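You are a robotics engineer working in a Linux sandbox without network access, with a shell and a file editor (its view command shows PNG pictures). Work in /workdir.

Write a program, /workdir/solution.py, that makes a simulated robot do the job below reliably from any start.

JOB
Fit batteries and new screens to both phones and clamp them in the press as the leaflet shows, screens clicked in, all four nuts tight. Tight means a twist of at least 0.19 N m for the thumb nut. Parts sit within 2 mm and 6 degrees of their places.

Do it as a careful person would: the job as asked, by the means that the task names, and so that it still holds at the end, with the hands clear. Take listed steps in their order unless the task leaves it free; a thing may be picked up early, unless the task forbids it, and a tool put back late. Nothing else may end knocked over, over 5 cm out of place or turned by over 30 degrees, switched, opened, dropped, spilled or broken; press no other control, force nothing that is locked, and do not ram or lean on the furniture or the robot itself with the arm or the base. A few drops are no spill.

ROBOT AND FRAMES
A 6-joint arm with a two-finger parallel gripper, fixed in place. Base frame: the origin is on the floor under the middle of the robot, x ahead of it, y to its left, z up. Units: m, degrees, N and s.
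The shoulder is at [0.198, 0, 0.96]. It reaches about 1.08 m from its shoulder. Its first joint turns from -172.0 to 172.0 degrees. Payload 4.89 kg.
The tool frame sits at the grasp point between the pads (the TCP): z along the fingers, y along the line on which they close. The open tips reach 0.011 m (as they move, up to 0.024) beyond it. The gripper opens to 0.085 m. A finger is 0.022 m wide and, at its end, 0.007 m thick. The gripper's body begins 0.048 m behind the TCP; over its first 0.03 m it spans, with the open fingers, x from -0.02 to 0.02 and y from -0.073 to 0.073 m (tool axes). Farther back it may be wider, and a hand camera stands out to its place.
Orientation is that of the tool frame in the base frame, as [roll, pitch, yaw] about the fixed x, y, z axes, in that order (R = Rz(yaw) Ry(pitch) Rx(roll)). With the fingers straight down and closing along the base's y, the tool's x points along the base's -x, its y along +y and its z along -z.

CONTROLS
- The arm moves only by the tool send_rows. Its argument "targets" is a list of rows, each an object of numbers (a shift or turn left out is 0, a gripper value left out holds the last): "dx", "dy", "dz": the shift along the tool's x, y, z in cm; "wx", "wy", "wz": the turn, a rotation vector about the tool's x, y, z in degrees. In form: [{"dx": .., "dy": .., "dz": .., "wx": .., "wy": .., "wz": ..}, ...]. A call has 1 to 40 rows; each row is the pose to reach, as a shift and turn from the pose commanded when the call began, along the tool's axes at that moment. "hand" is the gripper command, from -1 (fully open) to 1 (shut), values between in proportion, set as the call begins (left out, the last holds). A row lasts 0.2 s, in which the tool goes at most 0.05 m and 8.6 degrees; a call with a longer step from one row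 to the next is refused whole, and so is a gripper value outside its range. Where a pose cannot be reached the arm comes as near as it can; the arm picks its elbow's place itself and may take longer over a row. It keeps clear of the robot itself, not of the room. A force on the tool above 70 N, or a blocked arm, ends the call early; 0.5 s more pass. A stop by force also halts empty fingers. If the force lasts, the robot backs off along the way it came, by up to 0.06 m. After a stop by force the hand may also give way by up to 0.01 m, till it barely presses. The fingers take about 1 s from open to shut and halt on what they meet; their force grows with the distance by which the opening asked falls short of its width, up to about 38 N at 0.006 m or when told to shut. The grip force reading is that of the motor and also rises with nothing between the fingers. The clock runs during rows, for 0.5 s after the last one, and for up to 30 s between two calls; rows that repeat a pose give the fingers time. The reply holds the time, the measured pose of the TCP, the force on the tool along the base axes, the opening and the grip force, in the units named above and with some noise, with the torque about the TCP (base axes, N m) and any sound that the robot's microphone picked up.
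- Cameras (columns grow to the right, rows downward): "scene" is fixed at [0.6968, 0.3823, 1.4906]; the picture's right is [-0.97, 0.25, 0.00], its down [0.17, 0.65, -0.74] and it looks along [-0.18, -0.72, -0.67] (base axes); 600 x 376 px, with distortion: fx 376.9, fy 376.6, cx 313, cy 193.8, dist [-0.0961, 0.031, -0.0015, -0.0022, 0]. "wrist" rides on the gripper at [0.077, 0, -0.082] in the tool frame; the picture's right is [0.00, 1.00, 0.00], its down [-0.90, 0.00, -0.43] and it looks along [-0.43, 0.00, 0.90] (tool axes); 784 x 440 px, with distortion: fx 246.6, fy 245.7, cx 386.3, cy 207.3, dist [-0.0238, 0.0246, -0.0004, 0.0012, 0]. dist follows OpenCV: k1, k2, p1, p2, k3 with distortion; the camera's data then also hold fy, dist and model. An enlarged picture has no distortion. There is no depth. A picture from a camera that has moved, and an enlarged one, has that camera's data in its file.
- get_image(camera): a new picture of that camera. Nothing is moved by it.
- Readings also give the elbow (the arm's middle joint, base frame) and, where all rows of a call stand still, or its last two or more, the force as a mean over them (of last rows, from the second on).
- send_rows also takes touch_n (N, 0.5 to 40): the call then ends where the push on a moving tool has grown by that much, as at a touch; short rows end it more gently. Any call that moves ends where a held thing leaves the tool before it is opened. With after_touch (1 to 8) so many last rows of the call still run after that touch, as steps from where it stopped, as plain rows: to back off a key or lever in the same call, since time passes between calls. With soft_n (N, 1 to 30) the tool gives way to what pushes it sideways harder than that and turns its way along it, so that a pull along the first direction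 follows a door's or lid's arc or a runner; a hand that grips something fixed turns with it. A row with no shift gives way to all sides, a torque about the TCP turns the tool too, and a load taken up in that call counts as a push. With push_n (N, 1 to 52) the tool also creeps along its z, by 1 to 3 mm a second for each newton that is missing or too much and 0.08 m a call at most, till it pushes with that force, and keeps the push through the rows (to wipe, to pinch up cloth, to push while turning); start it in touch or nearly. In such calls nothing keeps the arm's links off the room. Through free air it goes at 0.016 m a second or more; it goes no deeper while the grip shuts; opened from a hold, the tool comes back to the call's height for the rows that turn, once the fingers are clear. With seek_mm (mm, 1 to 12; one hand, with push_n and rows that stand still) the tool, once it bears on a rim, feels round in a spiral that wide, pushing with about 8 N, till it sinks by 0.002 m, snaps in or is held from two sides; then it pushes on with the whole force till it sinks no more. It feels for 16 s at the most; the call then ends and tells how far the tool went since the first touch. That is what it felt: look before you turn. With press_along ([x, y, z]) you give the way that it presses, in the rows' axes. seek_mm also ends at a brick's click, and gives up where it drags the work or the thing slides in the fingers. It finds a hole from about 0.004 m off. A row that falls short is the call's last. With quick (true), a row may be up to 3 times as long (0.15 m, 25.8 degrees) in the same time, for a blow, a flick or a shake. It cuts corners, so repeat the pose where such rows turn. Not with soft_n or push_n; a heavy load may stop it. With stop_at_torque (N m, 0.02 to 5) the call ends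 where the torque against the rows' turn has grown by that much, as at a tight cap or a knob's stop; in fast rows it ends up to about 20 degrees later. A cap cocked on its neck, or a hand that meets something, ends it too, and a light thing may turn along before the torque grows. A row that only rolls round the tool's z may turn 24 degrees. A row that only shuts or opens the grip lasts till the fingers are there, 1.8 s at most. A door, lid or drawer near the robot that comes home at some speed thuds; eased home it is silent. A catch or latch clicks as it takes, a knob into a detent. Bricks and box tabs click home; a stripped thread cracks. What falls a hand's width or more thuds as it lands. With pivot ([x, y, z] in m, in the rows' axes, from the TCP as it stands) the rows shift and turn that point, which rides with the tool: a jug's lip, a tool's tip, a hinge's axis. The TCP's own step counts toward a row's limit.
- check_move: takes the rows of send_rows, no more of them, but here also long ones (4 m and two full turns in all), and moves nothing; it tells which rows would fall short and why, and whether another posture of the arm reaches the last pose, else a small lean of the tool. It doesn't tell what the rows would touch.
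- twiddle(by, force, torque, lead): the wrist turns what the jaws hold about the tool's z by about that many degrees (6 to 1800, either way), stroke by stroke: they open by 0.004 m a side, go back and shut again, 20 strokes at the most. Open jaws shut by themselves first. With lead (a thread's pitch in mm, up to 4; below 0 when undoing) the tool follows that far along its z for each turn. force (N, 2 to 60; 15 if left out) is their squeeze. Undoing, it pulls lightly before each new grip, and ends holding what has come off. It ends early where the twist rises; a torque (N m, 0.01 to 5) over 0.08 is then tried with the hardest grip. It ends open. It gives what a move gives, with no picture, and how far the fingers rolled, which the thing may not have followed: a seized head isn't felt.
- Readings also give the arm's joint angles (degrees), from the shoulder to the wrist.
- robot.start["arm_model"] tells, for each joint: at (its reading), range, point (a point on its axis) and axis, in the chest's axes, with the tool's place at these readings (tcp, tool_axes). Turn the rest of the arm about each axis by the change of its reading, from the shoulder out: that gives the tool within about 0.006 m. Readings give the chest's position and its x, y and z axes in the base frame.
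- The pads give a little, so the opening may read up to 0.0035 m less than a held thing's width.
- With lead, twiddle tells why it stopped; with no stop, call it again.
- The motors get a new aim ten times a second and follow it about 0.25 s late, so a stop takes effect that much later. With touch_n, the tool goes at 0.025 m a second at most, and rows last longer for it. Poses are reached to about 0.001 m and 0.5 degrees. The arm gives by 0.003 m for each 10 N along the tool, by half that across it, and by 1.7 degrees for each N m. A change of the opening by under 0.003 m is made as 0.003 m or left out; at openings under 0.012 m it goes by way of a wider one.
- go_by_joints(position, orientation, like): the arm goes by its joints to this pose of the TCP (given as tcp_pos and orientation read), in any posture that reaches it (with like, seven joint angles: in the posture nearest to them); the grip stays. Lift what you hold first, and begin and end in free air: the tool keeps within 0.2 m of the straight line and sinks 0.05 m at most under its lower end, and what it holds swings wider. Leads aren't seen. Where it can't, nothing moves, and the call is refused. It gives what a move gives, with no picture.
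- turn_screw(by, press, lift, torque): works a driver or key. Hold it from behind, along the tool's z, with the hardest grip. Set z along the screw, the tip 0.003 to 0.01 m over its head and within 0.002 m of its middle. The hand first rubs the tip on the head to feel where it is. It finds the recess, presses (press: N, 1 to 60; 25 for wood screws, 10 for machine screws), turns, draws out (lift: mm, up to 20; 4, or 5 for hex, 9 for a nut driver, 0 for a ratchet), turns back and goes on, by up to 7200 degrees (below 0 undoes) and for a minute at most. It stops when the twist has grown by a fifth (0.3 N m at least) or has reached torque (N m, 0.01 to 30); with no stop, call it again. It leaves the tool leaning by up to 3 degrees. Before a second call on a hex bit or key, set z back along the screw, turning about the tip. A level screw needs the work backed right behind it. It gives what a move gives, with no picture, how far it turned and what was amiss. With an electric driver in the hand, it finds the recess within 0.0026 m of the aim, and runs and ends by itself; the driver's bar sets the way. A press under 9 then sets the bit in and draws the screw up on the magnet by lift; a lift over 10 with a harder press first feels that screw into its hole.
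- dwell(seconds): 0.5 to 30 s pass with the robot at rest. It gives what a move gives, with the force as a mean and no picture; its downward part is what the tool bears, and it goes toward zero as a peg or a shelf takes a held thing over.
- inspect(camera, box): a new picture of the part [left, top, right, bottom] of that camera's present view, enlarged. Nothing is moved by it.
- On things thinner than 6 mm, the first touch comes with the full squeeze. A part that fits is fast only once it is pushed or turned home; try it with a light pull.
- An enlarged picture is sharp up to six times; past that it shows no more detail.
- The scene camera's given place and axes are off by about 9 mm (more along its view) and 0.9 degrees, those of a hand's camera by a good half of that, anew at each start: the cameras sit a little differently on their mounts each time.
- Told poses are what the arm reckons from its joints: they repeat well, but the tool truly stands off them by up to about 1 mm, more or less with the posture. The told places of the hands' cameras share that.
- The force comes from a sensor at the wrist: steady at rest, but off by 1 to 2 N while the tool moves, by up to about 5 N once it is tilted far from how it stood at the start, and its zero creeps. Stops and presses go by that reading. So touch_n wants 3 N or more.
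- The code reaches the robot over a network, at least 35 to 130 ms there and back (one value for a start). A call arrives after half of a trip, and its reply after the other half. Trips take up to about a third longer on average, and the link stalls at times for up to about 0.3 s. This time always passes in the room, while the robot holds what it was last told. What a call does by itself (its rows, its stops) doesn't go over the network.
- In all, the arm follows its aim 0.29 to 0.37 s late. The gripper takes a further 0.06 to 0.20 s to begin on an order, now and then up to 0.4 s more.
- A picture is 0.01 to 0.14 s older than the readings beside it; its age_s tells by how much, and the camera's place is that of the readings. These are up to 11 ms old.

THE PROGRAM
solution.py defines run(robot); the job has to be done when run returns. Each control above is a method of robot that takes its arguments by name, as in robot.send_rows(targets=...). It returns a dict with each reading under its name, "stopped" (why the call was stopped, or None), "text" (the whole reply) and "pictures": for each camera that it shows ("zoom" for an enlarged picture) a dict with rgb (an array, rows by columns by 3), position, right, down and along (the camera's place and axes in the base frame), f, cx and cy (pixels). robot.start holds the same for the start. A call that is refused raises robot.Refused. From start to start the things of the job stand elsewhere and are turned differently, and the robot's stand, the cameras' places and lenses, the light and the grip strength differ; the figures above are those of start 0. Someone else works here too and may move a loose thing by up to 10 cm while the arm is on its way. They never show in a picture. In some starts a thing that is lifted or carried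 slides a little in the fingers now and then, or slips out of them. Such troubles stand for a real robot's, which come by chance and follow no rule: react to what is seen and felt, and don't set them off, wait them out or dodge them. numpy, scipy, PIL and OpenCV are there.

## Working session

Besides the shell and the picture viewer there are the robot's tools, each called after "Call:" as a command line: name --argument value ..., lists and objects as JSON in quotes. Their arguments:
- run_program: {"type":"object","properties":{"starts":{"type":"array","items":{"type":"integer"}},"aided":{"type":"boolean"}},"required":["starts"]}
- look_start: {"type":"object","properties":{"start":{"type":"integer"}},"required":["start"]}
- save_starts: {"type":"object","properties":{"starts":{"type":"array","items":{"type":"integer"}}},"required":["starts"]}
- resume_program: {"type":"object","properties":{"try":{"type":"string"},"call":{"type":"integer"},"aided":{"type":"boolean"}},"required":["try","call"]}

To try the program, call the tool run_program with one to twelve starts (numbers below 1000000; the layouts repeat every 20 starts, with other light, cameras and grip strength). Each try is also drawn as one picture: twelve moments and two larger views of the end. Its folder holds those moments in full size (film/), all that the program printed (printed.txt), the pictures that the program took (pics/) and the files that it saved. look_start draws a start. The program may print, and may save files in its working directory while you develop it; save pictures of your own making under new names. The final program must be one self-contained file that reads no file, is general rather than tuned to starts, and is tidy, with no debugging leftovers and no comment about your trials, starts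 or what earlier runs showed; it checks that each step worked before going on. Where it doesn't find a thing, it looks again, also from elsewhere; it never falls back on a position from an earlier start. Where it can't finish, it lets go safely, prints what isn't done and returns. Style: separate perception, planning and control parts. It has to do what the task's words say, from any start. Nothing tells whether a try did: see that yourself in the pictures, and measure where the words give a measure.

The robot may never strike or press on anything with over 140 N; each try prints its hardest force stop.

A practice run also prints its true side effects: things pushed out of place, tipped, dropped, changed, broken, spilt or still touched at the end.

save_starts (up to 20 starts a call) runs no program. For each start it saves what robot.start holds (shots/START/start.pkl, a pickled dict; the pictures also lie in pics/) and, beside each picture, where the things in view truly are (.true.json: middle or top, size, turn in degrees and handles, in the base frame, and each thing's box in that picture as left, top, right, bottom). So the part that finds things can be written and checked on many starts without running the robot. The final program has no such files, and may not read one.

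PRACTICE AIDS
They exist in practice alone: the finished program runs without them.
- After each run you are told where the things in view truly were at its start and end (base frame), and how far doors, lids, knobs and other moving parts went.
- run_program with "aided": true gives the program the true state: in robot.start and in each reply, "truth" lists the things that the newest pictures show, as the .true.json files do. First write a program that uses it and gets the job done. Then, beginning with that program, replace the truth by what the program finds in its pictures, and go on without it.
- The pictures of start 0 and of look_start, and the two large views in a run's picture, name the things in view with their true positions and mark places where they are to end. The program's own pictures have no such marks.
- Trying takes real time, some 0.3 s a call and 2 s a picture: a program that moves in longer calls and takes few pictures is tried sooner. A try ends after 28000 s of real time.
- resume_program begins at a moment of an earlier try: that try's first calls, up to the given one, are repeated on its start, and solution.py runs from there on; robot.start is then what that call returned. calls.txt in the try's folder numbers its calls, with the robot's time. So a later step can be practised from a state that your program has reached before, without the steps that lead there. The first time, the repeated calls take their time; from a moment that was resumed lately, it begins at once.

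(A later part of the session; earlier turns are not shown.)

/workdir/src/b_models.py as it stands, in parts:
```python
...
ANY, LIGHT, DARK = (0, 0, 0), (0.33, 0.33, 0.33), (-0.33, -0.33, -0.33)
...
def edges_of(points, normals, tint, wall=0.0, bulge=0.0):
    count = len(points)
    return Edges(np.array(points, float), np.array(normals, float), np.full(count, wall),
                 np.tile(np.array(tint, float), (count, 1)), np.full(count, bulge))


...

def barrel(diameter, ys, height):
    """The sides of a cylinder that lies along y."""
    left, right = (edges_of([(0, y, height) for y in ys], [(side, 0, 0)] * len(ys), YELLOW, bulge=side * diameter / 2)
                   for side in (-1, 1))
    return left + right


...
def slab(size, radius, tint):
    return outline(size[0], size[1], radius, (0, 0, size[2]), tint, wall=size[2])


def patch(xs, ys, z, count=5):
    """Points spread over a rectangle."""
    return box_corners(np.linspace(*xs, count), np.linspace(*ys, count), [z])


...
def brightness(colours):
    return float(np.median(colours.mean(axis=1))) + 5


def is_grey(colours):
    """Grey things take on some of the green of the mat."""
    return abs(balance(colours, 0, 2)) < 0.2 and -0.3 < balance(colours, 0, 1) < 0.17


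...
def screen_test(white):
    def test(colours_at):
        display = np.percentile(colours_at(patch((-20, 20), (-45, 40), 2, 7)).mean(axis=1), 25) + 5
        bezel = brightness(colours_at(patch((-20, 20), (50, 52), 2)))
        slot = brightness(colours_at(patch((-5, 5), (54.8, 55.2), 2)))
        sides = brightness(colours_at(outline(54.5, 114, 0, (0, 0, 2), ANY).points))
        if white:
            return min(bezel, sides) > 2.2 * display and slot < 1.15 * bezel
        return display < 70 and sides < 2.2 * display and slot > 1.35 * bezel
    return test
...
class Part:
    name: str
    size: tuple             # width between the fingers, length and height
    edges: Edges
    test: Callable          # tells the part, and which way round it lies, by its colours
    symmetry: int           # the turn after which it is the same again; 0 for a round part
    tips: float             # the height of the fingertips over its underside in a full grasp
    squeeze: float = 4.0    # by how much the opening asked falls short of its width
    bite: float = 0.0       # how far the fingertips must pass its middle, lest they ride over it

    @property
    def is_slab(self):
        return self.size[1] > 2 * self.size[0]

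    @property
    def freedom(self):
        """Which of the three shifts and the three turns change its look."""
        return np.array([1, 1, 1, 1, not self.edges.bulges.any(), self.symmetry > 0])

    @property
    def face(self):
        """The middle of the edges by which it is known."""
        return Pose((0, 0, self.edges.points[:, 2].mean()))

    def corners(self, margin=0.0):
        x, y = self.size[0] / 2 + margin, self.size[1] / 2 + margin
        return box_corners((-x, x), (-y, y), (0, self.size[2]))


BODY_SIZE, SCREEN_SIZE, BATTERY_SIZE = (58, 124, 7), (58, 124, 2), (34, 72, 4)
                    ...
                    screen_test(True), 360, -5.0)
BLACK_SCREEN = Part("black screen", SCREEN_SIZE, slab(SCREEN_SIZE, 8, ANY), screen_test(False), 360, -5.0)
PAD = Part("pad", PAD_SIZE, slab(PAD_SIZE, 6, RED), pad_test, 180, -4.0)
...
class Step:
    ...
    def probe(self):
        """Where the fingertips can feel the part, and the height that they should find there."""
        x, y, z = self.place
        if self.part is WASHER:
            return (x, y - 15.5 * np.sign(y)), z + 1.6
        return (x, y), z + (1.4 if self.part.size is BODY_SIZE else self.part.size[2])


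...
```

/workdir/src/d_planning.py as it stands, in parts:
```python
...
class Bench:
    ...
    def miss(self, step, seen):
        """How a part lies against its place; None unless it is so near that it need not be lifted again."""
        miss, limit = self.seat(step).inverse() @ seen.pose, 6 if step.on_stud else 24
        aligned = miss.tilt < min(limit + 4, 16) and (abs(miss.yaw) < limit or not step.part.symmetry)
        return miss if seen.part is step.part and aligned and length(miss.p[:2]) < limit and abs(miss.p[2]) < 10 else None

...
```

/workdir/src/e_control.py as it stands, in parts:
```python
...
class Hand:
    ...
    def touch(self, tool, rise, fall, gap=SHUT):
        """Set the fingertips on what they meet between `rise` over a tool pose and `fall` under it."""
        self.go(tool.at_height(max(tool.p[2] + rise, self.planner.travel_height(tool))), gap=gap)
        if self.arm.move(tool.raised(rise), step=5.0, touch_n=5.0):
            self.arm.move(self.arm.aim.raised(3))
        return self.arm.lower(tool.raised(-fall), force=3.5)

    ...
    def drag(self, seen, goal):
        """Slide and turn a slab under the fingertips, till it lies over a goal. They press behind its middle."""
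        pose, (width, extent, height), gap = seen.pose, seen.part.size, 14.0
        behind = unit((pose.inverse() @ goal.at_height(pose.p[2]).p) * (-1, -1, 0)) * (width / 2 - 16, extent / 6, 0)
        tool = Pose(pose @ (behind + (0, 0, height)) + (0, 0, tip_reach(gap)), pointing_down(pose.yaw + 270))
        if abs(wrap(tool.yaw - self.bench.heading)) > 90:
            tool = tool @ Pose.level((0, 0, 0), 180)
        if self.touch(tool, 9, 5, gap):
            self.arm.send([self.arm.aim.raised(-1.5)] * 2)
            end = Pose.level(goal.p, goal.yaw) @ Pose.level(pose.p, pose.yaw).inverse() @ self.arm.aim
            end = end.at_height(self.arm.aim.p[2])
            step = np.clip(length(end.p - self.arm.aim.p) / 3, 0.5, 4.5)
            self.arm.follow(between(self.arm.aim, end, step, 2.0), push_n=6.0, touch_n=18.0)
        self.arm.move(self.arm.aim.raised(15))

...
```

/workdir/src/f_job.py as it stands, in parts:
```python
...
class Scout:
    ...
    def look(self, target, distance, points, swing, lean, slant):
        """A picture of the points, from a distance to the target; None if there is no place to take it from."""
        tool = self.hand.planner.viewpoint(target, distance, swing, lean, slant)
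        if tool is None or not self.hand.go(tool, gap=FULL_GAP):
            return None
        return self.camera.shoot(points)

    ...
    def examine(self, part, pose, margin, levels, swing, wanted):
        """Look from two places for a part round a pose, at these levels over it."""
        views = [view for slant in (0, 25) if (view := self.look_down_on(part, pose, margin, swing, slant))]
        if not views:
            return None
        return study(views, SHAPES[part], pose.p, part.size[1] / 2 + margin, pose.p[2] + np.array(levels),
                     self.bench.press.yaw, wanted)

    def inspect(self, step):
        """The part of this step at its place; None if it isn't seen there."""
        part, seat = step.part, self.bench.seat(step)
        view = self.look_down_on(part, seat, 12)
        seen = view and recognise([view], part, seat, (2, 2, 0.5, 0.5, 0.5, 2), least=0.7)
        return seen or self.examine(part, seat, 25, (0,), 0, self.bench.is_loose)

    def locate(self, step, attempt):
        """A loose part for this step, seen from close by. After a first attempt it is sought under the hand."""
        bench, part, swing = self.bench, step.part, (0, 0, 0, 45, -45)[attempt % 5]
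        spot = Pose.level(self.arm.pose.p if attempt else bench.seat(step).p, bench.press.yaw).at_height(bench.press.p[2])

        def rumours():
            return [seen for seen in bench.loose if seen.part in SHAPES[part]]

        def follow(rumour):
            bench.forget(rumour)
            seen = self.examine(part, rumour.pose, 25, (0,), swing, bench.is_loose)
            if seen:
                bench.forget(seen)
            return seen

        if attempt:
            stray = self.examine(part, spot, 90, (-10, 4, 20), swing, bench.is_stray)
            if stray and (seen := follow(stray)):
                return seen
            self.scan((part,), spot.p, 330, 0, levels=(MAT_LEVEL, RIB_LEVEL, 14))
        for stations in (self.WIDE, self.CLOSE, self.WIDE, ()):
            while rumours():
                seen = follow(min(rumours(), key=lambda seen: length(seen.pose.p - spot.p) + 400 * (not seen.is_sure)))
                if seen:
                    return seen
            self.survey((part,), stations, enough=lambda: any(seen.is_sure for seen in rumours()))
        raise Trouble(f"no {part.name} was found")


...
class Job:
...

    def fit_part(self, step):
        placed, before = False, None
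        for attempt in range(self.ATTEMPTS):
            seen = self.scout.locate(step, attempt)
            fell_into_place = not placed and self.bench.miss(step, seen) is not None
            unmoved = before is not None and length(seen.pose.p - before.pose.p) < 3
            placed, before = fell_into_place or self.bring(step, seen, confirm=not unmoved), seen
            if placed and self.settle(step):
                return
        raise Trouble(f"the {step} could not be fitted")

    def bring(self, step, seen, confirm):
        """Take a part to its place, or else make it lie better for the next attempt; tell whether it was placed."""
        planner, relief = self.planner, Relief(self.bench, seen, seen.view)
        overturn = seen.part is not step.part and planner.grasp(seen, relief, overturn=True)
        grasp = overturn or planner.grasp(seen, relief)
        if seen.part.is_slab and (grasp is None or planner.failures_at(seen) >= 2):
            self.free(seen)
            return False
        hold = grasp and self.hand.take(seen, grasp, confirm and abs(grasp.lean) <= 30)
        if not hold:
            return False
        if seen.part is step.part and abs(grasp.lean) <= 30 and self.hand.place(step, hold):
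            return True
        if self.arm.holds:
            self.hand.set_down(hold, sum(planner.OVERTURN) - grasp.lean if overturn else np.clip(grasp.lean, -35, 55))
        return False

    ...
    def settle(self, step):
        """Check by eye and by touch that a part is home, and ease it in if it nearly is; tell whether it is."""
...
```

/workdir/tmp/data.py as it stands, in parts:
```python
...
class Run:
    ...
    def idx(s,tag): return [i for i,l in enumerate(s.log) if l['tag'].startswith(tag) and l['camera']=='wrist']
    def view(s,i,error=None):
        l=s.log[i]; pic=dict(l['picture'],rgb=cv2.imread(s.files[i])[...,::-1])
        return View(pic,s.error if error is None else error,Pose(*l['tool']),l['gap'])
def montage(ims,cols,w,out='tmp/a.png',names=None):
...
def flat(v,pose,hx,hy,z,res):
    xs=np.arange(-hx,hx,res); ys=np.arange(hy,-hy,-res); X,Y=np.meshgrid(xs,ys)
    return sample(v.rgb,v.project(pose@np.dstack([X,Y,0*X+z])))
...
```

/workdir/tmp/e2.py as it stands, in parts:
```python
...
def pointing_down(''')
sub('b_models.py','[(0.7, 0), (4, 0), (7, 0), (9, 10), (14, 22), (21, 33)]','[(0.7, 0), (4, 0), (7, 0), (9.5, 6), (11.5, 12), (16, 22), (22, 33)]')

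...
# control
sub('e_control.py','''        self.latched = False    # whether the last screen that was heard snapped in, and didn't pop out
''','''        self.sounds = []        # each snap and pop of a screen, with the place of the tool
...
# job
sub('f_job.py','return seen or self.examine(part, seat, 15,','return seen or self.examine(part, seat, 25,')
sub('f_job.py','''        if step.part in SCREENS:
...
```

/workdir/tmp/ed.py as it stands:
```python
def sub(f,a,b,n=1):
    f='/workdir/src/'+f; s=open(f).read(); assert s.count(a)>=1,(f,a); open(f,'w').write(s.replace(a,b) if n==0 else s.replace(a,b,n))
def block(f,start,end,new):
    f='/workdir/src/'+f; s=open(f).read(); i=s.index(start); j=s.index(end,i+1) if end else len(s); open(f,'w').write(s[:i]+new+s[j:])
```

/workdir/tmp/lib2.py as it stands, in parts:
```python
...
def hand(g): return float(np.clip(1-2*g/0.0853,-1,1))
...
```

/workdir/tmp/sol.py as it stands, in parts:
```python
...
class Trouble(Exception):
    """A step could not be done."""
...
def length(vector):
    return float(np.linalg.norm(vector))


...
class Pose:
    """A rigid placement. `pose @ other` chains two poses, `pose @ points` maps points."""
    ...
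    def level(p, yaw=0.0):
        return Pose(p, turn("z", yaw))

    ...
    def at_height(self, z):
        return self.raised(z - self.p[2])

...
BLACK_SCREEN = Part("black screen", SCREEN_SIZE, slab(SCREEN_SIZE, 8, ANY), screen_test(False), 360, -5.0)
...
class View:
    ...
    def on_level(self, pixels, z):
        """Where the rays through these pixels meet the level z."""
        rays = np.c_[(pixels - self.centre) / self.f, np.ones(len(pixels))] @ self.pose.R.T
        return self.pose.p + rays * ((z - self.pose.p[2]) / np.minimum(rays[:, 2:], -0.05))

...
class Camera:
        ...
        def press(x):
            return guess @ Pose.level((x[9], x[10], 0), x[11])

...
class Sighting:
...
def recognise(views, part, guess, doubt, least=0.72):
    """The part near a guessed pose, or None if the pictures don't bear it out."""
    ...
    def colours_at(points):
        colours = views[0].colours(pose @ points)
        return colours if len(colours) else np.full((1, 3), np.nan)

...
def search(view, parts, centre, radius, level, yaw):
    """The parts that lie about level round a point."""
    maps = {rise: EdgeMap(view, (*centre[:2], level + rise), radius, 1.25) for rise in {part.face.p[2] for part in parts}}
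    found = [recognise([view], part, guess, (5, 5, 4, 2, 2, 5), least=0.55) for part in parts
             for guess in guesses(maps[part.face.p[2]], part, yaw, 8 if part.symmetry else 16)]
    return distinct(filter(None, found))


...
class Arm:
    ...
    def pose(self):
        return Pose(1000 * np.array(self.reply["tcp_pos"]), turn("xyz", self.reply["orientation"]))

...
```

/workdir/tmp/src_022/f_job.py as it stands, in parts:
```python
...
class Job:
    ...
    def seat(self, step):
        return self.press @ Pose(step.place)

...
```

```bash
cd /workdir; for s in 20 23 26 29; do echo == $s; grep -E "^(INJECT|< (inspect|examine|click|feel|take|settle)|> (drag|free))" runs/030_start$s/trace.txt | grep -vE "^< (take|examine).*\[|settle.*True" | sed -E 's/ +/ /g; s/ \([0-9]+s\)//; s/ in the (gold|blue) bay//; s/< inspect [a-z ]*: /  /' | cut -c1-100 | tail -n +2 | head -48; done
```

```text
== 20
INJECT gold phone body [ 4.78 -6.21 0. 0. 0. -3.58]
  <gold phone body [-47.27 -6.12 4.32 -2.07 -4.86 -3.63] 0.93>
> drag gold phone body #72 [-52. 0. 0. 0. 0. 0.]
  <gold phone body [-47.39 -6.04 4.57 -2.18 -4.79 -3.69] 0.99>
> drag gold phone body #83 [-52. 0. 0. 0. 0. 0.]
  <gold phone body [-47.4 -6.3 4.85 -2.38 -4.92 -3.72] 1.00>
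> drag gold phone body #94 [-52. 0. 0. 0. 0. 0.]
  <gold phone body [-47.52 -6.06 4.89 -2.45 -4.97 -3.77] 1.00>
> drag gold phone body #105 [-52. 0. 0. 0. 0. 0.]
  <gold phone body [-47.48 -6.14 4.41 -2.11 -4.68 -3.82] 1.00>
> drag gold phone body #116 [-52. 0. 0. 0. 0. 0.]
< settle gold phone body: False
  <gold phone body [-52.24 0.28 0.41 -0.24 -0.07 0.08] 1.00>
< feel : -0.10
INJECT blue phone body [-9.48 6.33 0. 0. 0. -3.98]
  <blue phone body [42.18 6.53 4.35 0. 0. -3.84] 0.98>
> drag blue phone body #176 [52. 0. 0. 0. 0. 0.]
  <blue phone body [42.09 6.49 4.46 0. 0. -3.86] 0.98>
> drag blue phone body #187 [52. 0. 0. 0. 0. 0.]
  <blue phone body [42.22 6.55 4.42 0. 0. -3.89] 0.92>
> drag blue phone body #198 [52. 0. 0. 0. 0. 0.]
  <blue phone body [42.17 6.4 4.45 0. 0. -3.84] 0.97>
> drag blue phone body #209 [52. 0. 0. 0. 0. 0.]
  <blue phone body [42.43 6.73 4.07 0. 0. -3.93] 0.98>
> drag blue phone body #220 [52. 0. 0. 0. 0. 0.]
< settle blue phone body: False
  <blue phone body [52.56 -0.17 0.26 -0.16 -0.13 0. ] 1.00>
< feel : -0.50
INJECT battery [ 2.71 13.45 0. 0. 0. 3.69]
  <battery [-49.41 3.82 2.5 3.68 -0.47 2.39] 0.86>
> drag battery #282 [-52. -9. 1.5 0. 0. 0. ]
  <battery [-51.96 -6.82 1.88 0.13 -0.05 -0.09] 0.94>
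> drag battery #291 [-52. -9. 1.5 0. 0. 0. ]
  <battery [-51.62 -8.87 1.7 -0.02 0.01 0.02] 0.79>
< feel : -0.50
INJECT battery [ 9.28 -9.54 0. 0. 0. -2.65]
  <battery [ 60.7 -18.17 3.9 -4.42 -0.34 -1.91] 0.96>
> drag battery #330 [52. -9. 1.5 0. 0. 0. ]
  <battery [52.82 -8.97 1.32 -0.21 -0.53 -1.47] 0.89>
< feel : 0.60
< feel : -0.30
  <battery [52.01 -8.8 0.97 0.07 0.04 -0.34] 0.94>
< feel : -0.60
INJECT white screen [-1.64 7.3 0. 0. 0. -7.17]
  <white screen [-53.47 7.57 7.08 0. 0. -7.21] 0.98>
> drag white screen #381 [-52. 0. 7.3 0. 0. 0. ]
  <white screen [-52.52 -0.52 7.54 -0.37 -0.05 1.53] 0.96>
< click : True
== 23
INJECT gold phone body [5.82 7.17 0. 0. 0. 0.01]
  <gold phone body [-45.78 7.42 4.55 0. 0. -0.16] 0.99>
> drag gold phone body #72 [-52. 0. 0. 0. 0. 0.]
  <gold phone body [-45.89 7.51 4.44 0. 0. -0.15] 1.00>
> drag gold phone body #83 [-52. 0. 0. 0. 0. 0.]
  <gold phone body [-52.1 -0.32 0.08 -0.19 0. 0.03] 1.00>
< feel : 0.20
INJECT blue phone body [-8.44 -4.18 0. 0. 0. 7.35]
  <blue phone body [43.55 -2.85 3.41 -0.95 5.89 7.56] 0.98>
> drag blue phone body #122 [52. 0. 0. 0. 0. 0.]
  <blue phone body [43.52 -2.77 3.16 -0.66 5.84 7.45] 0.98>
> drag blue phone body #133 [52. 0. 0. 0. 0. 0.]
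  <blue phone body [43.09 -2.73 2.99 -0.61 5.73 7.23] 0.98>
> drag blue phone body #144 [52. 0. 0. 0. 0. 0.]
  <blue phone body [42.28 -2.84 3.22 -0.89 6.04 7.18] 0.98>
> drag blue phone body #155 [52. 0. 0. 0. 0. 0.]
  <blue phone body [41.29 -2.86 2.93 -0.61 6.09 7.22] 0.99>
> drag blue phone body #166 [52. 0. 0. 0. 0. 0.]
< settle blue phone body: False
  <blue phone body [52.02 0.29 -0.16 -0.14 0.11 0.05] 1.00>
< feel : 0.20
INJECT battery [ 4.76 10.17 0. 0. 0. 2.2 ]
  <battery [-48.38 1.11 3.31 3.49 -0.07 1.75] 0.94>
> drag battery #227 [-52. -9. 1.5 0. 0. 0. ]
  <battery [-51.69 -6.01 3.32 0.63 -0.2 -0.58] 0.95>
> drag battery #236 [-52. -9. 1.5 0. 0. 0. ]
  <battery [-52. -9.16 2.17 0.19 0.01 0.01] 0.76>
< feel : -0.20
INJECT battery [ 3.37 -0.05 0. 0. 0. 4.76]
  <battery [53.44 -8.43 2.58 0.04 -0.22 2.4 ] 0.76>
> drag battery #271 [52. -9. 1.5 0. 0. 0. ]
  <battery [53.42 -8.71 1.31 0.73 -0.27 2.4 ] 0.93>
> drag battery #280 [52. -9. 1.5 0. 0. 0. ]
  <battery [53.17 -8.66 1.48 0.77 -0.56 2.07] 0.89>
< feel : 1.00
< feel : 0.90
  <battery [52.86 -8.16 3.32 -0.16 0.25 1.55] 0.82>
< feel : 1.00
< feel : 0.90
  <battery [53.03 -8.56 1.32 0.72 -0.35 1.78] 0.90>
< feel : 0.70
< feel : 0.20
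< settle battery: False
< take battery: None
  <battery [52.64 -8.81 0.9 -0.15 0.04 0.2 ] 0.94>
< feel : 0.10
INJECT white screen [6.1 7.63 0. 0. 0. 4.96]
  <white screen [-46.02 7.31 7.12 0. 0. 4.28] 0.94>
== 26
INJECT gold phone body [12.68 -4.59 0. 0. 0. -5.11]
  <gold phone body [-38.48 -4.6 4.17 0. 0. -5.24] 0.90>
> drag gold phone body #72 [-52. 0. 0. 0. 0. 0.]
  <gold phone body [-38.14 -4.75 4.63 0. 0. -5.18] 0.87>
> drag gold phone body #83 [-52. 0. 0. 0. 0. 0.]
  <gold phone body [-38. -4.78 4.24 0. 0. -5.17] 0.87>
> drag gold phone body #94 [-52. 0. 0. 0. 0. 0.]
  <gold phone body [-38.04 -4.93 4.38 0. 0. -5.15] 0.90>
> drag gold phone body #105 [-52. 0. 0. 0. 0. 0.]
  <gold phone body [-49.73 0.13 2.22 0.25 -2. -1.12] 1.00>
> drag gold phone body #114 [-52. 0. 0. 0. 0. 0.]
< settle gold phone body: False
  <gold phone body [-52.22 0.46 0.1 -0.38 -0. -0.02] 1.00>
< feel : 0.10
INJECT blue phone body [-7.75 -0.63 0. 0. 0. -2.92]
  <blue phone body [43.44 0.54 1.96 0.06 4.77 -2.33] 0.97>
> drag blue phone body #177 [52. -0. 0. 0. 0. 0.]
  <blue phone body [48.63 0.49 1.69 0.02 2.28 -1.64] 1.00>
> drag blue phone body #186 [52. -0. 0. 0. 0. 0.]
  <blue phone body [52.37 0.28 -0.06 -0.23 0.15 -0.18] 1.00>
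< feel : 0.10
INJECT battery [-7.59 8.69 0. 0. 0. -8.96]
  <battery [-59.03 -0.42 5.03 1.33 8.63 -8.03] 0.85>
> drag battery #225 [-52. -9. 1.5 0. 0. 0. ]
  <battery [-52.67 -6.26 2.19 -0.24 -0. -0.64] 0.81>
> drag battery #234 [-52. -9. 1.5 0. 0. 0. ]
  <battery [-51.56 -9.04 2.68 0.16 0.07 0.06] 0.82>
< feel : -0.10
INJECT battery [8.5 4.97 0. 0. 0. 4.69]
  <battery [59.53 -4.38 4.08 -3.33 -0.09 3.17] 0.83>
> drag battery #273 [52. -9. 1.5 0. 0. 0. ]
  <battery [52.4 -8.42 2.26 -0.03 0.08 -0.24] 0.85>
< feel : -0.40
INJECT white screen [ 6.43 -1.98 0. 0. 0. 2.76]
  <white screen [-45.11 -1.74 7.28 0. 0. 2.66] 0.98>
> drag white screen #312 [-52. 0. 7.3 0. 0. 0. ]
  <white screen [-52.35 0.04 6.88 -0.33 -0.06 2.47] 0.98>
< click : False
< settle white screen: False
  <white screen [-51.8 -0.59 7.33 -0.39 -0.03 -0.23] 0.99>
< click : True
INJECT black screen [-3.53 -9.75 0. 0. 0. 0.13]
  <black screen [50.51 -0.68 7.95 -0.87 -0.19 -0.16] 0.74>
> drag black screen #398 [52. -0. 7.3 0. 0. 0. ]
  <black screen [50.58 -0.53 7.32 -0.37 -0.18 -0.03] 0.77>
> drag black screen #407 [52. -0. 7.3 0. 0. 0. ]
  <black screen [51. -0.35 6.98 -0.25 -0.15 -0.01] 0.80>
< click : False
== 29
INJECT gold phone body [-3.23 -3.02 0. 0. 0. 2.59]
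  <gold phone body [-55.13 -0.73 2.32 0.14 2.12 3.24] 0.98>
> drag gold phone body #68 [-52. 0. 0. 0. 0. 0.]
  <gold phone body [-53.77 -0.38 2.31 0.28 1.9 2.12] 1.00>
> drag gold phone body #77 [-52. 0. 0. 0. 0. 0.]
  <gold phone body [-53.85 -0.15 2.39 0.36 1.79 2.04] 0.99>
> drag gold phone body #84 [-52. 0. 0. 0. 0. 0.]
  <gold phone body [-52.5 0.26 0.49 -0.35 -0.04 0.01] 1.00>
< feel : -0.10
INJECT blue phone body [ 9.3 2.65 0. 0. 0. -2.26]
  <blue phone body [60.93 2.72 4.12 1.78 -4.64 -2.27] 0.91>
> drag blue phone body #123 [52. 0. 0. 0. 0. 0.]
  <blue phone body [61.14 2.56 4.44 1.7 -4.85 -2.25] 0.85>
> drag blue phone body #134 [52. 0. 0. 0. 0. 0.]
  <blue phone body [60.91 2.63 4.22 1.74 -4.79 -2.22] 0.91>
> drag blue phone body #145 [52. 0. 0. 0. 0. 0.]
  <blue phone body [61.05 2.8 4.01 1.89 -4.81 -2.19] 0.80>
> drag blue phone body #156 [52. 0. 0. 0. 0. 0.]
  <blue phone body [60.82 2.69 3.83 1.97 -4.59 -2.22] 0.90>
> drag blue phone body #167 [52. 0. 0. 0. 0. 0.]
< settle blue phone body: False
  <blue phone body [62.2 -0.63 2.51 -0.06 -5.06 -0.6 ] 0.84>
> drag blue phone body #204 [52. 0. 0. 0. 0. 0.]
  <blue phone body [62.41 -0.73 2.49 0.03 -5.11 -0.62] 0.81>
> drag blue phone body #215 [52. 0. 0. 0. 0. 0.]
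  <blue phone body [62.23 -0.5 2.7 -0.22 -5.12 -0.61] 0.84>
> drag blue phone body #226 [52. 0. 0. 0. 0. 0.]
  <blue phone body [62.37 -0.62 2.64 -0.11 -5.06 -0.61] 0.84>
> drag blue phone body #237 [52. 0. 0. 0. 0. 0.]
  <blue phone body [62.66 -0.64 2.25 -0.02 -5.09 -0.47] 0.88>
> drag blue phone body #248 [52. 0. 0. 0. 0. 0.]
< settle blue phone body: False
  <blue phone body [51.49 -0.23 0.09 -0.32 0.05 -0. ] 1.00>
< feel : -0.10
INJECT battery [-5.1 4.06 0. 0. 0. 3.88]
  <battery [-56.98 -2.42 7.83 5.69 5. 6.96] 0.73>
> drag battery #308 [-52. -9. 1.5 0. 0. 0. ]
  <battery [-53.48 -7.41 2.79 -0. 0.33 2.61] 0.90>
> drag battery #317 [-52. -9. 1.5 0. 0. 0. ]
  <battery [-53.42 -7.63 2.89 0.14 0.3 2.72] 0.91>
> drag battery #326 [-52. -9. 1.5 0. 0. 0. ]
  <battery [-52.8 -8.06 2.89 0.08 0.38 2.09] 0.88>
< feel : 2.20
< feel : 0.00
  <battery [-51.81 -8.85 1.36 0.2 0.17 -0.01] 0.76>
< feel : 0.10
INJECT battery [-5.35 1.13 0. 0. 0. -6.04]
< examine battery: None
```

```bash
cd /workdir && grep -A9 -E "^> drag .*#(72|176) " runs/030_start20/trace.txt | cut -c1-210; echo; grep -A9 -E "^> drag .*#(312) " runs/030_start26/trace.txt | cut -c1-210; grep -n -A40 "INJECT black" runs/030_start26/trace.txt | grep -E "fit|^[0-9]+-[<>]" | cut -c1-150; grep -E "^[<>] (examine|inspect|bring|take|click)" runs/030_start26/trace.txt | tail -22 | cut -c1-130;  grep -E "^[<>] (examine|inspect|bring|take|click|scan)" runs/030_start29/trace.txt | grep -A12 -m1 "examine battery: None" | cut -c1-130
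```

```text
> drag gold phone body #72 [-52.   0.   0.   0.   0.   0.]
    #73 117.1 send {'hand': 0.67} p[-40.2 -22.   67.9] F[0.3 0.1 0.4] T0.01 gap 13.6/0.0
    #74 119.0 send {'touch_n': 5.0} p[-40.2 -21.7  45.3] F[ 0.  -0.1  0.4] T0.02 gap 13.6/0.0
    #75 122.7 send {'touch_n': 3.5} p[-40.1 -21.3  31.9] F[ 0.5 -0.3  0.4] T0.02 gap 13.6/0.1
    #76 123.8 send {} p[-40.2 -21.5  46.4] F[0.5 0.7 0.2] T0.02 gap 13.6/0.1
< drag gold phone body: None (5s)
> inspect gold phone body in the gold bay #76
    #77 125.6 send {'hand': -1.0} p[-40.2 -21.8  67.8] F[0.  0.2 0.1] T-0.01 gap 85.3/0.2
    #78 127.1 send {'hand': -1.0} p[-52.3  57.6 117.9] F[-0.1  0.2  0. ] T0.01 gap 85.3/0.0
    #79 picture 27
--
> drag blue phone body #176 [52.  0.  0.  0.  0.  0.]
    #177 258.2 send {'hand': 0.67} p[31.3 17.7 68.6] F[-0.2  0.2  0.6] T0.01 gap 13.6/0.2
    #178 260.1 send {'touch_n': 5.0} p[31.6 17.8 44.3] F[0.5 0.6 0.3] T0.03 gap 13.6/0.0
    #179 263.8 send {'touch_n': 3.5} p[31.6 17.7 31. ] F[0.4 0.4 1.7] T0.03 gap 13.6/0.1
    #180 264.9 send {} p[31.6 17.6 45.2] F[-0.4 -0.3 -0.3] T0.02 gap 13.6/0.0
< drag blue phone body: None (6s)
> inspect blue phone body in the blue bay #180
    #181 266.0 send {'hand': -1.0} p[31.6 17.6 68. ] F[-0.3 -0.3 -0.1] T0.01 gap 83.6/0.1
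    #182 267.3 send {'hand': -1.0} p[ 51.7  57.4 118.2] F[ 0.1  0.8 -0.3] T0.02 gap 85.3/0.2
    #183 picture 54

> drag white screen #312 [-52.    0.    7.3   0.    0.    0. ]
    #313 450.5 send {'hand': 0.67} p[-32.4  -6.9  67.7] F[ 0.  -0.3 -0.3] T0.01 gap 13.5/0.0
    #314 452.6 send {'touch_n': 5.0} p[-32.6  -7.2  42. ] F[0.2 0.1 0. ] T0.01 gap 13.5/0.0
    #315 455.6 send {'touch_n': 3.5} p[-32.6  -7.   33.9] F[0.5 0.2 0.7] T0.01 gap 13.5/0.1 !! stopped in row 12: touch
    #316 456.7 send {} p[-32.6  -7.   33.8] F[0.1 0.5 2.5] T0.01 gap 13.5/0.0
    #317 458.4 send {'push_n': 6.0, 'touch_n': 18.0} p[-39.3  -5.8  33.9] F[-0.7 -0.8  7.1] T0.02 gap 13.5/0.1
    #318 459.4 send {} p[-39.7  -6.1  45.9] F[ 0.6 -0.4 -0.3] T-0.01 gap 13.5/0.0
< drag white screen: None (9s)
> inspect white screen in the gold bay #318
    #319 461.1 send {'hand': -1.0} p[-39.6  -5.7  67.7] F[ 0.5  0.2 -0.1] T0.0 gap 84.8/0.0
693-> place black screen in the blue bay #389
700-< place black screen in the blue bay: True (12s)
701-< bring black screen in the blue bay: True (21s)
702-> settle black screen in the blue bay #395
703-> inspect black screen in the blue bay #395
707-      fit (array([-1.49, -0.68,  0.65, -0.87, -0.19, -0.16]), 0.74)
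708-< inspect black screen in the blue bay: <black screen [50.51 -0.68  7.95 -0.87 -0.19 -0.16] 0.74> (2s)
709-> drag black screen #398 [52.  -0.   7.3  0.   0.   0. ]
716-< drag black screen: None (8s)
717-> inspect black screen in the blue bay #404
721-      fit (array([-1.42, -0.53,  0.02, -0.37, -0.18, -0.03]), 0.77)
722-< inspect black screen in the blue bay: <black screen [50.58 -0.53  7.32 -0.37 -0.18 -0.03] 0.77> (2s)
723-> drag black screen #407 [52.  -0.   7.3  0.   0.   0. ]
730-< drag black screen: None (9s)
731-> inspect black screen in the blue bay #413
> examine black screen #448 [50.8 -8.4  6.6  0.   0.  -0. ] 25
< examine black screen: <black screen [50.81 -0.01  5.93 -2.84 -0.16 -0.27] 0.79> (7s)
> inspect black screen in the blue bay #452
< inspect black screen in the blue bay: <black screen [51.06 -0.44  6.48  0.17 -0.25  0.08] 0.85> (2s)
> click  #454
< click : False (23s)
> examine black screen #469 [52.4  0.4  0.   0.   0.  -0. ] 90
< examine black screen: <black screen [52.08 -8.09  9.85  0.    0.   -0.06] 0.81> (8s)
> examine black screen #474 [52.1 -8.1  9.8  0.   0.  -0.1] 25
< examine black screen: <black screen [51.15 -8.21  8.01  0.    0.   -0.09] 0.77> (6s)
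> bring black screen in the blue bay #478
> take black screen #478 lean 0 swing -0 tips [ 0.  0. -2.] open 70
< take black screen: None (3s)
< bring black screen in the blue bay: False (3s)
> examine black screen #481 [50.8 -8.1  0.   0.   0.  -0. ] 90
< examine black screen: <black screen [51.2  -9.29  5.15  2.37  1.28  0.68] 0.80> (9s)
> examine black screen #486 [51.2 -9.3  5.1  2.4  1.3  0.7] 25
< examine black screen: <black screen [50.78 -8.4   7.45  0.24  2.03  0.18] 0.73> (7s)
> inspect black screen in the blue bay #490
< inspect black screen in the blue bay: <black screen [51.04 -0.17  6.32  0.02 -0.21  0.05] 0.85> (3s)
> click  #492
< click : False (24s)
< examine battery: None (4s)
< inspect battery in the blue bay: None (6s)
> examine battery #377 [ 50.5 -16.5   0.    0.    0.    0. ] 90
< examine battery: <battery [ 49.22  -8.13   6.78   1.5  -11.04  -5.84] 0.75> (7s)
> examine battery #381 [ 49.2  -8.1   6.8   1.5 -11.   -5.8] 25
< examine battery: <battery [ 48.97  -7.64   8.75   5.43 -17.16  -6.52] 0.74> (7s)
> bring battery in the blue bay #385
> take battery #385 lean -5 swing -4 tips [ 0.  27.2  3.8] open 46
< take battery: None (3s)
< bring battery in the blue bay: False (4s)
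> examine battery #388 [41.1 15.9  0.   0.   0.   0. ] 90
< examine battery: None (8s)
> scan  #393
```

```bash
cd /workdir && cat > tmp/show.py <<'EOF'
from data import *
R=Run('runs/'+sys.argv[1]); ims=[]; names=[]
for a in sys.argv[2:]:
    if ':' in a: R=Run('runs/'+a.split(':')[0]); a=a.split(':')[1]
    i=min(range(len(R.log)),key=lambda i:(R.log[i]['call']<int(a))*10000+abs(R.log[i]['call']-int(a)))
    ims.append(R.view(i).rgb); names.append(f"{R.log[i]['call']} pic {i} {R.log[i]['tag'][:30]}")
montage(ims,2,784,names=names)
EOF
python tmp/show.py 030_start26 396 449 030_start29:369 382
```

```text
(no output)
```

View /workdir/tmp/a.png

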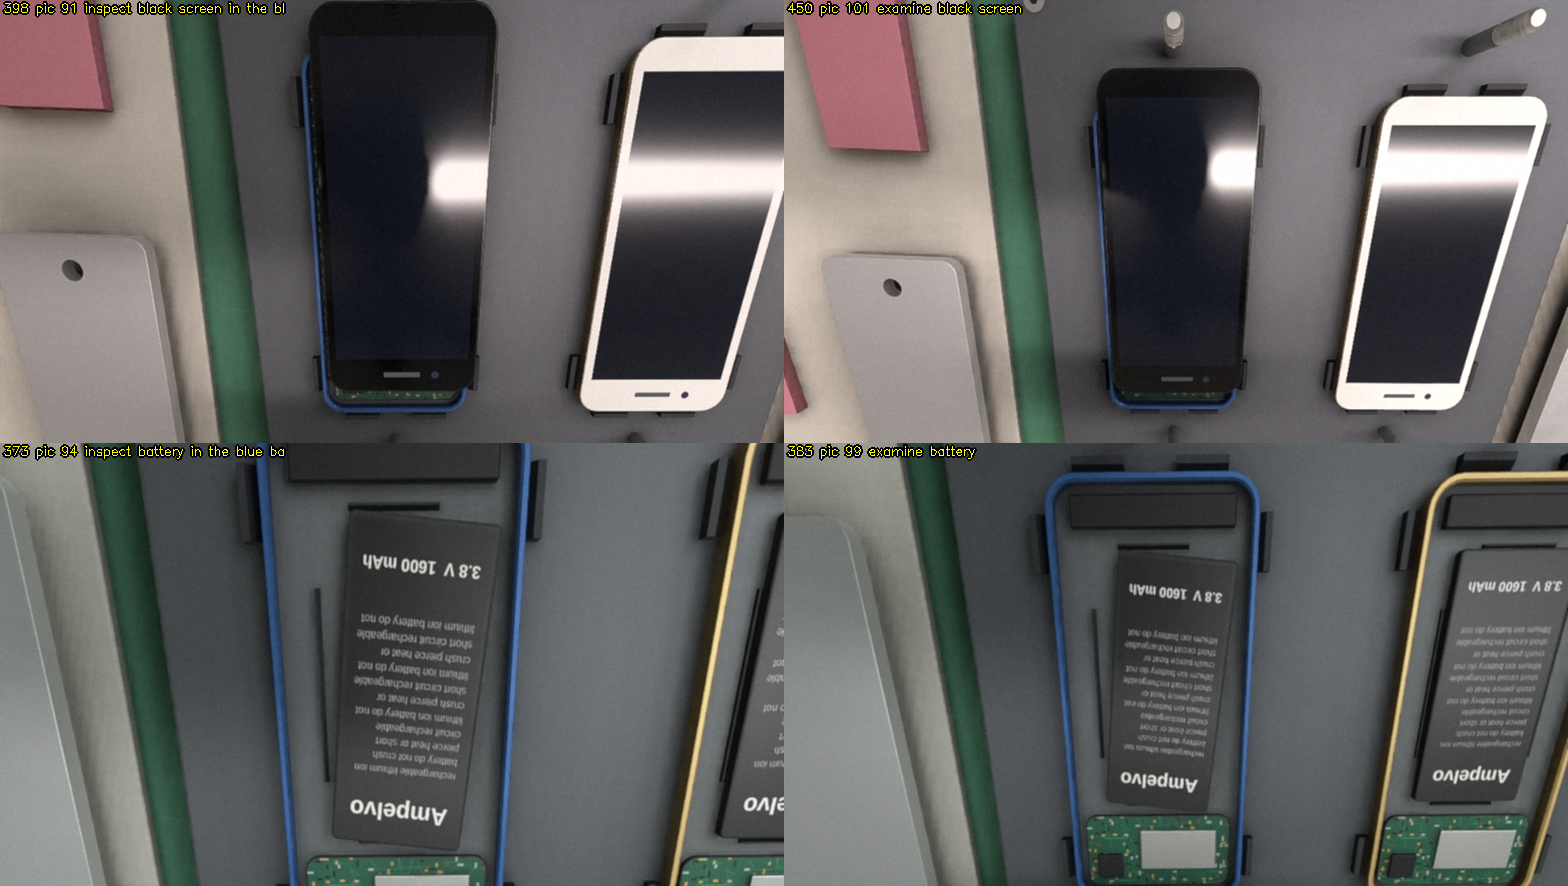

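```bash
cd /workdir && cat > tmp/t13.py <<'EOF'
from data import *
ims=[]
for d in ('030_start20','030_start23','030_start26'):
    R=Run('runs/'+d)
    for i,l in enumerate(R.log):
        if l.get('examine') and l['examine'][0]=='black screen' and l['examine'][5]:
            v=R.view(i); pose=Pose(*l['examine'][5][1]); im=flat(v,pose@Pose((0,50,0)),32,16,2,0.1); ims.append(im)
            g=im.mean(axis=2); row=g[100:120].mean(axis=0); col=g[:,280:360].mean(axis=1)
            print(d,'x',np.round(-32+0.1*np.nonzero(row[200:440]>(row[300:340].mean()+row[200:220].mean())/2)[0][[0,-1]]+20,1),'y',np.round(66-0.1*(80+np.nonzero(col[80:150]>(col[105:115].mean()+col[140:150].mean())/2)[0][[0,-1]]),1),col[110],col[145])
            break
montage(ims,3,500)
EOF
python tmp/t13.py; cat tmp/t9.py
```

```text
030_start20 x [-7.2  7. ] y [56.2 53.9] 71.73018 17.590506
030_start23 x [-7.2  6.9] y [55.8 53.9] 77.043335 20.049097
030_start26 x [-6.9  7.1] y [56.1 54. ] 62.64099 16.189722
from data import *
import sys
# replays every examine of the given runs (optionally only of one part) and compares with the truth
P={p.name:p for p in PARTS}
def replay(d,only=None,show=False):
    R=Run(d); out=[]
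    for i,l in enumerate(R.log):
        if 'examine' not in l: continue
        name,pose,margin,levels,n,old=l['examine']
        if only and name!=only: continue
        part=P[name]; pose=Pose(*pose); vs=[R.view(i+k) for k in range(n)]
        tr=[t for k in range(n) for t in (R.log[i+k]['truth'] or []) if NAME.get(t['name']) is part]
        tr=[t for t in tr if length((1000*np.array(t['centre'])-pose.p)[:2])<part.size[1]/2+margin and not (part in (NUT,WASHER) and min(length((R.press.inverse()@(1000*np.array(t['centre'])))[:2]-s) for s in STUDS)<3)]
        wanted=lambda s: not (part in (NUT,WASHER) and min(length((R.press.inverse()@s.pose.p)[:2]-q) for q in STUDS)<5)
        t0=time.time(); s=study(vs,SHAPES[part],pose.p,part.size[1]/2+margin,pose.p[2]+np.array(levels),R.press.yaw,wanted)
        t=min(tr,key=lambda t:length(1000*np.array(t['centre'])-(s.pose.p if s else pose.p)),default=None)
        mid=s and s.pose@((0,-2.5,12.5) if s.part is LYING_NUT else (0,0,s.part.size[2]/2))
        err=None if not(s and t) else (R.press.R.T@(mid-1000*np.array(t['centre']))).round(1)
        print(d[5:],i,margin,'truth',t and ((R.press.inverse()@(1000*np.array(t['centre']))).round(0),t.get('tilt')),'->',s and (s.part.name,round(s.pose.tilt),round(s.agreement,2)),err,f'{time.time()-t0:.0f}s')
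        if s: out.append(draw(vs[-1],[s]))
        else: out.append(vs[-1].rgb)
    return out
if __name__=='__main__':
    ims=replay(sys.argv[1],sys.argv[2] if len(sys.argv)>2 else None); montage(ims[:24],6,300)
```

```bash
cd /workdir && cat > tmp/e4.py <<'EOF'
from ed import *
sub('b_models.py','''def barrel(diameter''','''def stripe(width, y, z, tint):
    """The long edges of a stripe that is 2 mm thick and runs along x."""
    upper, lower = (edges_of([(x, y + side, z) for x in np.linspace(-width / 2, width / 2, 10)], [(0, side, 0)] * 10, tint)
                    for side in (-1, 1))
    return upper + lower


def barrel(diameter''')
sub('b_models.py','''BLACK_SCREEN = Part("black screen", SCREEN_SIZE, slab(SCREEN_SIZE, 8, ANY), screen_test(False), 360, -5.0)''',
'''BLACK_SCREEN = Part("black screen", SCREEN_SIZE, slab(SCREEN_SIZE, 8, ANY) + stripe(12, 55, 2, LIGHT),
                    screen_test(False), 360, -5.0)''')
sub('b_models.py','''        slot = brightness(colours_at(patch((-5, 5), (54.8, 55.2), 2)))
''','''        slot = colours_at(patch((-5, 5), (54.8, 55.2), 2))
''')
sub('b_models.py','and slot < 1.15 * bezel','and brightness(slot) < 1.15 * bezel')
sub('b_models.py','and slot > 1.35 * bezel','and brightness(slot) > 1.35 * bezel and is_grey(slot)')
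sub('b_models.py','''    @property
    def freedom(self):''','''    @property
    def top(self):
        """The height of the surface in the middle; a phone body is hollow."""
        return 1.4 if self.size is BODY_SIZE else self.size[2]

    @property
    def freedom(self):''')
sub('b_models.py','z + (1.4 if self.part.size is BODY_SIZE else self.part.size[2])','z + self.part.top')
sub('e_control.py','pose, (width, extent, height), gap = seen.pose, seen.part.size, 14.0','pose, (width, extent, _), gap = seen.pose, seen.part.size, 14.0')
sub('e_control.py','(behind + (0, 0, height))','(behind + (0, 0, seen.part.top))')
sub('e_control.py','if self.touch(tool, 9, 5, gap):','if self.touch(tool, 9, 8, gap):')
sub('f_job.py','self.examine(part, seat, 25, (0,), 0, self.bench.is_loose)','self.examine(part, seat, 25, (0,), 30, self.bench.is_loose)')
sub('f_job.py','''"""A loose part for this step, seen from close by. After a first attempt it is sought under the hand."""
        bench, part, swing = self.bench, step.part, (0, 0, 0, 45, -45)[attempt % 5]
        spot = Pose.level(self.arm.pose.p if attempt else bench.seat(step).p, bench.press.yaw).at_height(bench.press.p[2])
''','''"""A loose part for this step, seen from close by, or None. After a first attempt it is sought round `place`."""
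        bench, part, swing = self.bench, step.part, (0, 30, -30, 0, 55, -55)[attempt % 6]
        spot = Pose.level(place, bench.press.yaw).at_height(bench.press.p[2])
''')
sub('f_job.py','def locate(self, step, attempt):','def locate(self, step, attempt, place):')
sub('f_job.py','''        raise Trouble(f"no {part.name} was found")''','''        return None''')
block('f_job.py','    def fit_part(self','    def bring(self','''    def fit_part(self, step):
        placed, before, place, searches = False, None, self.bench.seat(step).p, 0
        for attempt in range(self.ATTEMPTS):
            seen = self.scout.locate(step, attempt, place)
            if seen is None:
                searches += 1
                if searches == 3:
                    raise Trouble(f"no {step.part.name} was found")
                continue
            fell_into_place = not placed and self.bench.miss(step, seen) is not None
            unmoved = before is not None and length(seen.pose.p - before.pose.p) < 3
            placed, before = fell_into_place or self.bring(step, seen, confirm=not unmoved), seen
            if placed and self.settle(step):
                return
            place = self.bench.seat(step).p if placed else self.arm.pose.p
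        raise Trouble(f"the {step} could not be fitted")

''')
EOF
cd tmp && python e4.py && cd .. && ./build.sh && (for s in 26 20; do python tmp/t9.py runs/030_start$s "black screen"; done; for d in runs/023* runs/027*; do python tmp/t9.py $d "black screen"; done) 2>&1 | sed -E 's/array|\[ +/[/g; s/ +/ /g' | cut -c1-130
```

```text
030_start26 87 25 truth ([([254., -95., 0.]), 0) -> ('black screen', 0, 0.97) [0.6 -0.2 -0.9] 1s
030_start26 94 90 truth ([([50., -9., 8.]), 0) -> ('black screen', 0, 0.79) [0.5 0.2 -0.8] 5s
030_start26 96 25 truth ([([50., -9., 8.]), 0) -> ('black screen', 0, 0.73) [0.5 -0.2 -0.2] 2s
030_start26 99 90 truth ([([50., -9., 8.]), 0) -> ('black screen', 0, 0.83) [0.7 0.1 -0.9] 5s
030_start26 101 25 truth ([([50., -9., 8.]), 0) -> ('black screen', 0, 0.85) [0.6 0. -0.5] 2s
030_start26 104 90 truth ([([50., -9., 8.]), 0) -> ('black screen', 0, 0.86) [0.8 0. -0.2] 5s
030_start26 106 25 truth ([([50., -9., 8.]), 0) -> ('black screen', 0, 0.84) [0.8 0.1 -0.3] 2s
030_start26 109 90 truth ([([50., -9., 8.]), 0) -> ('black screen', 3, 0.84) [0.3 -0.1 0.5] 5s
030_start26 111 25 truth ([([50., -9., 8.]), 0) -> ('black screen', 2, 0.79) [0.8 0.1 -0.3] 2s
030_start20 100 25 truth ([([327., -133., 0.]), 0) -> ('black screen', 0, 0.86) [-0.1 -0.1 -0.4] 2s
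030_start20 105 25 truth ([([54., -3., 8.]), 0) -> ('black screen', 0, 0.78) [-0.1 0.8 -0.8] 2s
030_start20 107 90 truth ([([54., -3., 8.]), 0) -> ('black screen', 0, 0.7) [-0.2 2.2 -1.6] 5s
030_start20 109 25 truth ([([54., -3., 8.]), 0) -> ('black screen', 0, 0.74) [-0.3 0.8 -0.2] 2s
023_start21 50 25 truth ([([239., -143., 0.]), 0) -> ('black screen', 0, 0.97) [-0.3 1. -0.1] 0s
023_start23 50 25 truth ([([280., -129., -0.]), 0) -> ('black screen', 0, 0.98) [-0.5 1.6 -0.1] 0s
023_start26 50 25 truth ([([254., -95., 0.]), 0) -> ('black screen', 0, 0.98) [0.9 -0.3 -0.7] 0s
023_start31 51 25 truth ([([278., -148., 0.]), 0) -> ('black screen', 0, 0.99) [-0.2 1.1 -0.6] 0s
027_start21 56 25 truth ([([239., -143., 0.]), 0) -> ('black screen', 0, 0.98) [-0.4 1.1 -0.7] 0s
027_start21 60 90 truth ([([237., -137., 0.]), 0) -> ('black screen', 2, 0.95) [0.2 0.5 -1. ] 1s
027_start21 62 25 truth ([([237., -137., 0.]), 0) -> ('black screen', 0, 0.98) [-0.2 0.7 -0.7] 0s
027_start22 99 25 truth ([([253., -140., -1.]), 0) -> ('black screen', 0, 0.99) [2.5 0.5 0. ] 0s
027_start22 103 90 truth ([([257., -140., -1.]), 0) -> ('black screen', 0, 1.0) [1.8 0.9 -0.6] 1s
027_start22 105 25 truth ([([257., -140., -1.]), 0) -> ('black screen', 0, 0.99) [1.7 0.7 0.3] 0s
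027_start22 111 15 truth ([([50., -2., 7.]), 0) -> ('black screen', 0, 0.82) [2.2 1.4 0.8] 2s
027_start25 56 25 truth ([([241., -140., 0.]), 0) -> ('black screen', 0, 0.88) [0.4 0.2 -0.3] 2s
Traceback (most recent call last):
 File "/workdir/tmp/t9.py", line 24, in <module>
 ims=replay(sys.argv[1],sys.argv[2] if len(sys.argv)>2 else None); montage(ims[:24],6,300)
 ~~~~~~~^^^^^^^^^^^^^^^^
 File "/workdir/tmp/data.py", line 18, in montage
 h=max(i.shape[0] for i in o); o=[np.pad(i,((0,h-i.shape[0]),(0,0),(0,0))) for i in o]
ValueError: max() iterable argument is empty
```

```bash
cd /workdir && cat > tmp/t14.py <<'EOF'
from data import *
for d in sorted(glob.glob('runs/030*')):
    R=Run(d); o=[]
    for i in R.idx('scan')[:6]:
        v=R.view(i); c=v.on_level(np.array([v.centre]),R.press.p[2])[0]
        c=v.on_level(np.array([np.array(v.rgb.shape[1::-1])/2]),R.press.p[2])[0]
        o+=[round(s.agreement,2) for s in search(v,(BLACK_SCREEN,),c,300,R.press.p[2]-5,R.press.yaw)]
    print(d,o)
R=Run('runs/030_start26'); print(recognise([R.view(91)],BLACK_SCREEN,R.press@Pose((52,0,7.3)),(2,2,.5,.5,.5,2),least=.7))
EOF
python tmp/t14.py; sed -n '330,520p' runs/027_start22/trace.txt | grep -E "^< (examine|take)|^> (drag|take)|push_n" | sed -E 's/ +/ /g' | cut -c1-150 | head -24; echo; sed -n '640,760p' runs/027_start25/trace.txt | grep -E "^< (examine|take)|^> (drag|take)|push_n|INJ" | sed -E 's/ +/ /g' | cut -c1-150 | head -20; python tmp/show.py 027_start22 218 266 027_start25:418 432
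```

```text
runs/030_start20 [0.94]
runs/030_start23 [1.0]
runs/030_start26 [0.93, 1.0]
runs/030_start29 [0.56, 0.62, 1.0]
None
< examine white screen: <white screen [-211.45 -86.29 0.46 2.92 -21.74 14.28] 1.00> (6s)
< examine white screen: <white screen [-211.28 -86.56 0.95 2.83 -21.82 14.26] 1.00> (5s)
> take white screen #204 lean 5 swing 13 tips [ -0. -39.5 3.8] open 70
< take white screen: None (6s)
< examine white screen: <white screen [-211.82 -86.06 0.57 2.42 -21.78 14.5 ] 0.99> (6s)
< examine white screen: <white screen [-211.8 -86.17 0.91 2.58 -21.85 14.39] 0.99> (5s)
> drag white screen #221 [ -7.2 -12. -0. ]
 #226 312.5 send {'push_n': 6.0, 'touch_n': 18.0} p[-199.4 -82.9 29.1] F[0.4 2.7 5.5] T0.0 gap 0.0/38.2
< examine white screen: <white screen [-202.11 -83.19 0.46 1.27 -20.59 6.79] 0.99> (7s)
< examine white screen: <white screen [-201.88 -83.54 0.69 1.45 -21.26 6.82] 0.97> (5s)
> take white screen #236 lean -5 swing 9 tips [ 0. 39.5 3.5] open 70
< take white screen: None (14s)
< examine white screen: <white screen [-201.67 -83.01 0.66 1.07 -21.5 6.62] 1.00> (7s)
< examine white screen: <white screen [-201.71 -83. 0.78 1.04 -21.51 6.65] 0.99> (5s)
> take white screen #252 lean 5 swing 5 tips [ 0. -39.6 3.5] open 70
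< take white screen: None (9s)
< examine white screen: <white screen [-199.98 -82.37 0.59 1.06 -21.26 8.31] 0.99> (7s)
< examine white screen: <white screen [-199.94 -82.92 1.45 0.91 -21.46 8.28] 1.00> (5s)
> drag white screen #269 [ -8.7 -11. -0. ]
 #274 370.6 send {'push_n': 6.0, 'touch_n': 18.0} p[-187.8 -81.1 29.3] F[2.1 3.4 7.8] T0.01 gap 0.0/38.7
< examine white screen: <white screen [-194.87 -81.13 -0.38 -0.17 -19.58 -1.52] 1.00> (7s)
< examine white screen: <white screen [-194.82 -81.32 -0.01 -0.43 -19.71 -1.52] 0.99> (6s)
> take white screen #283 lean -5 swing 0 tips [ 0. 26.5 3.4] open 70
< take white screen: None (11s)

< examine plate: <plate [137.6 39.31 -5.27 -0.81 -18.46 0.16] 0.95> (4s)
< examine plate: <plate [137.09 38.39 -4.04 -0.98 -17.98 0.16] 1.00> (4s)
> take plate #389 lean 15 swing -5 tips [ 0. -54.4 16.9] open 68
< take plate: None (6s)
< examine plate: <plate [137.39 38.13 -3.8 -1.05 -18.89 0.14] 1.00> (5s)
< examine plate: <plate [137.22 38.51 -4.46 -0.8 -17.76 0.12] 0.98> (4s)
> take plate #405 lean 20 swing -6 tips [ 0. -42.1 18.5] open 68
< take plate: None (5s)
< examine plate: <plate [137.08 38.73 -5. -0.9 -17.7 0.09] 0.99> (5s)
< examine plate: <plate [137.07 38.43 -4.26 -1.03 -17.84 0.12] 1.00> (4s)
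> drag plate #422 [-10.4 -9.3 -0. ]
 #427 570.7 send {'push_n': 6.0, 'touch_n': 18.0} p[148. 38.3 30.9] F[1.5 0.5 6.4] T-0.03 gap 0.0/35.0
< examine plate: <plate [147.65 38.19 -1.26 0. 0. -0.26] 0.97> (5s)
< examine plate: <plate [147.55 38.3 -1.39 0. 0. -0.24] 0.89> (4s)
> take plate #437 lean 0 swing -0 tips [ 0. 0. -3.] open 68
< take plate: [ 0.58 -0.73 20.08] look [ 0.01 0.02 0.24 0.14 -0.15 -0. ] (10s)
```

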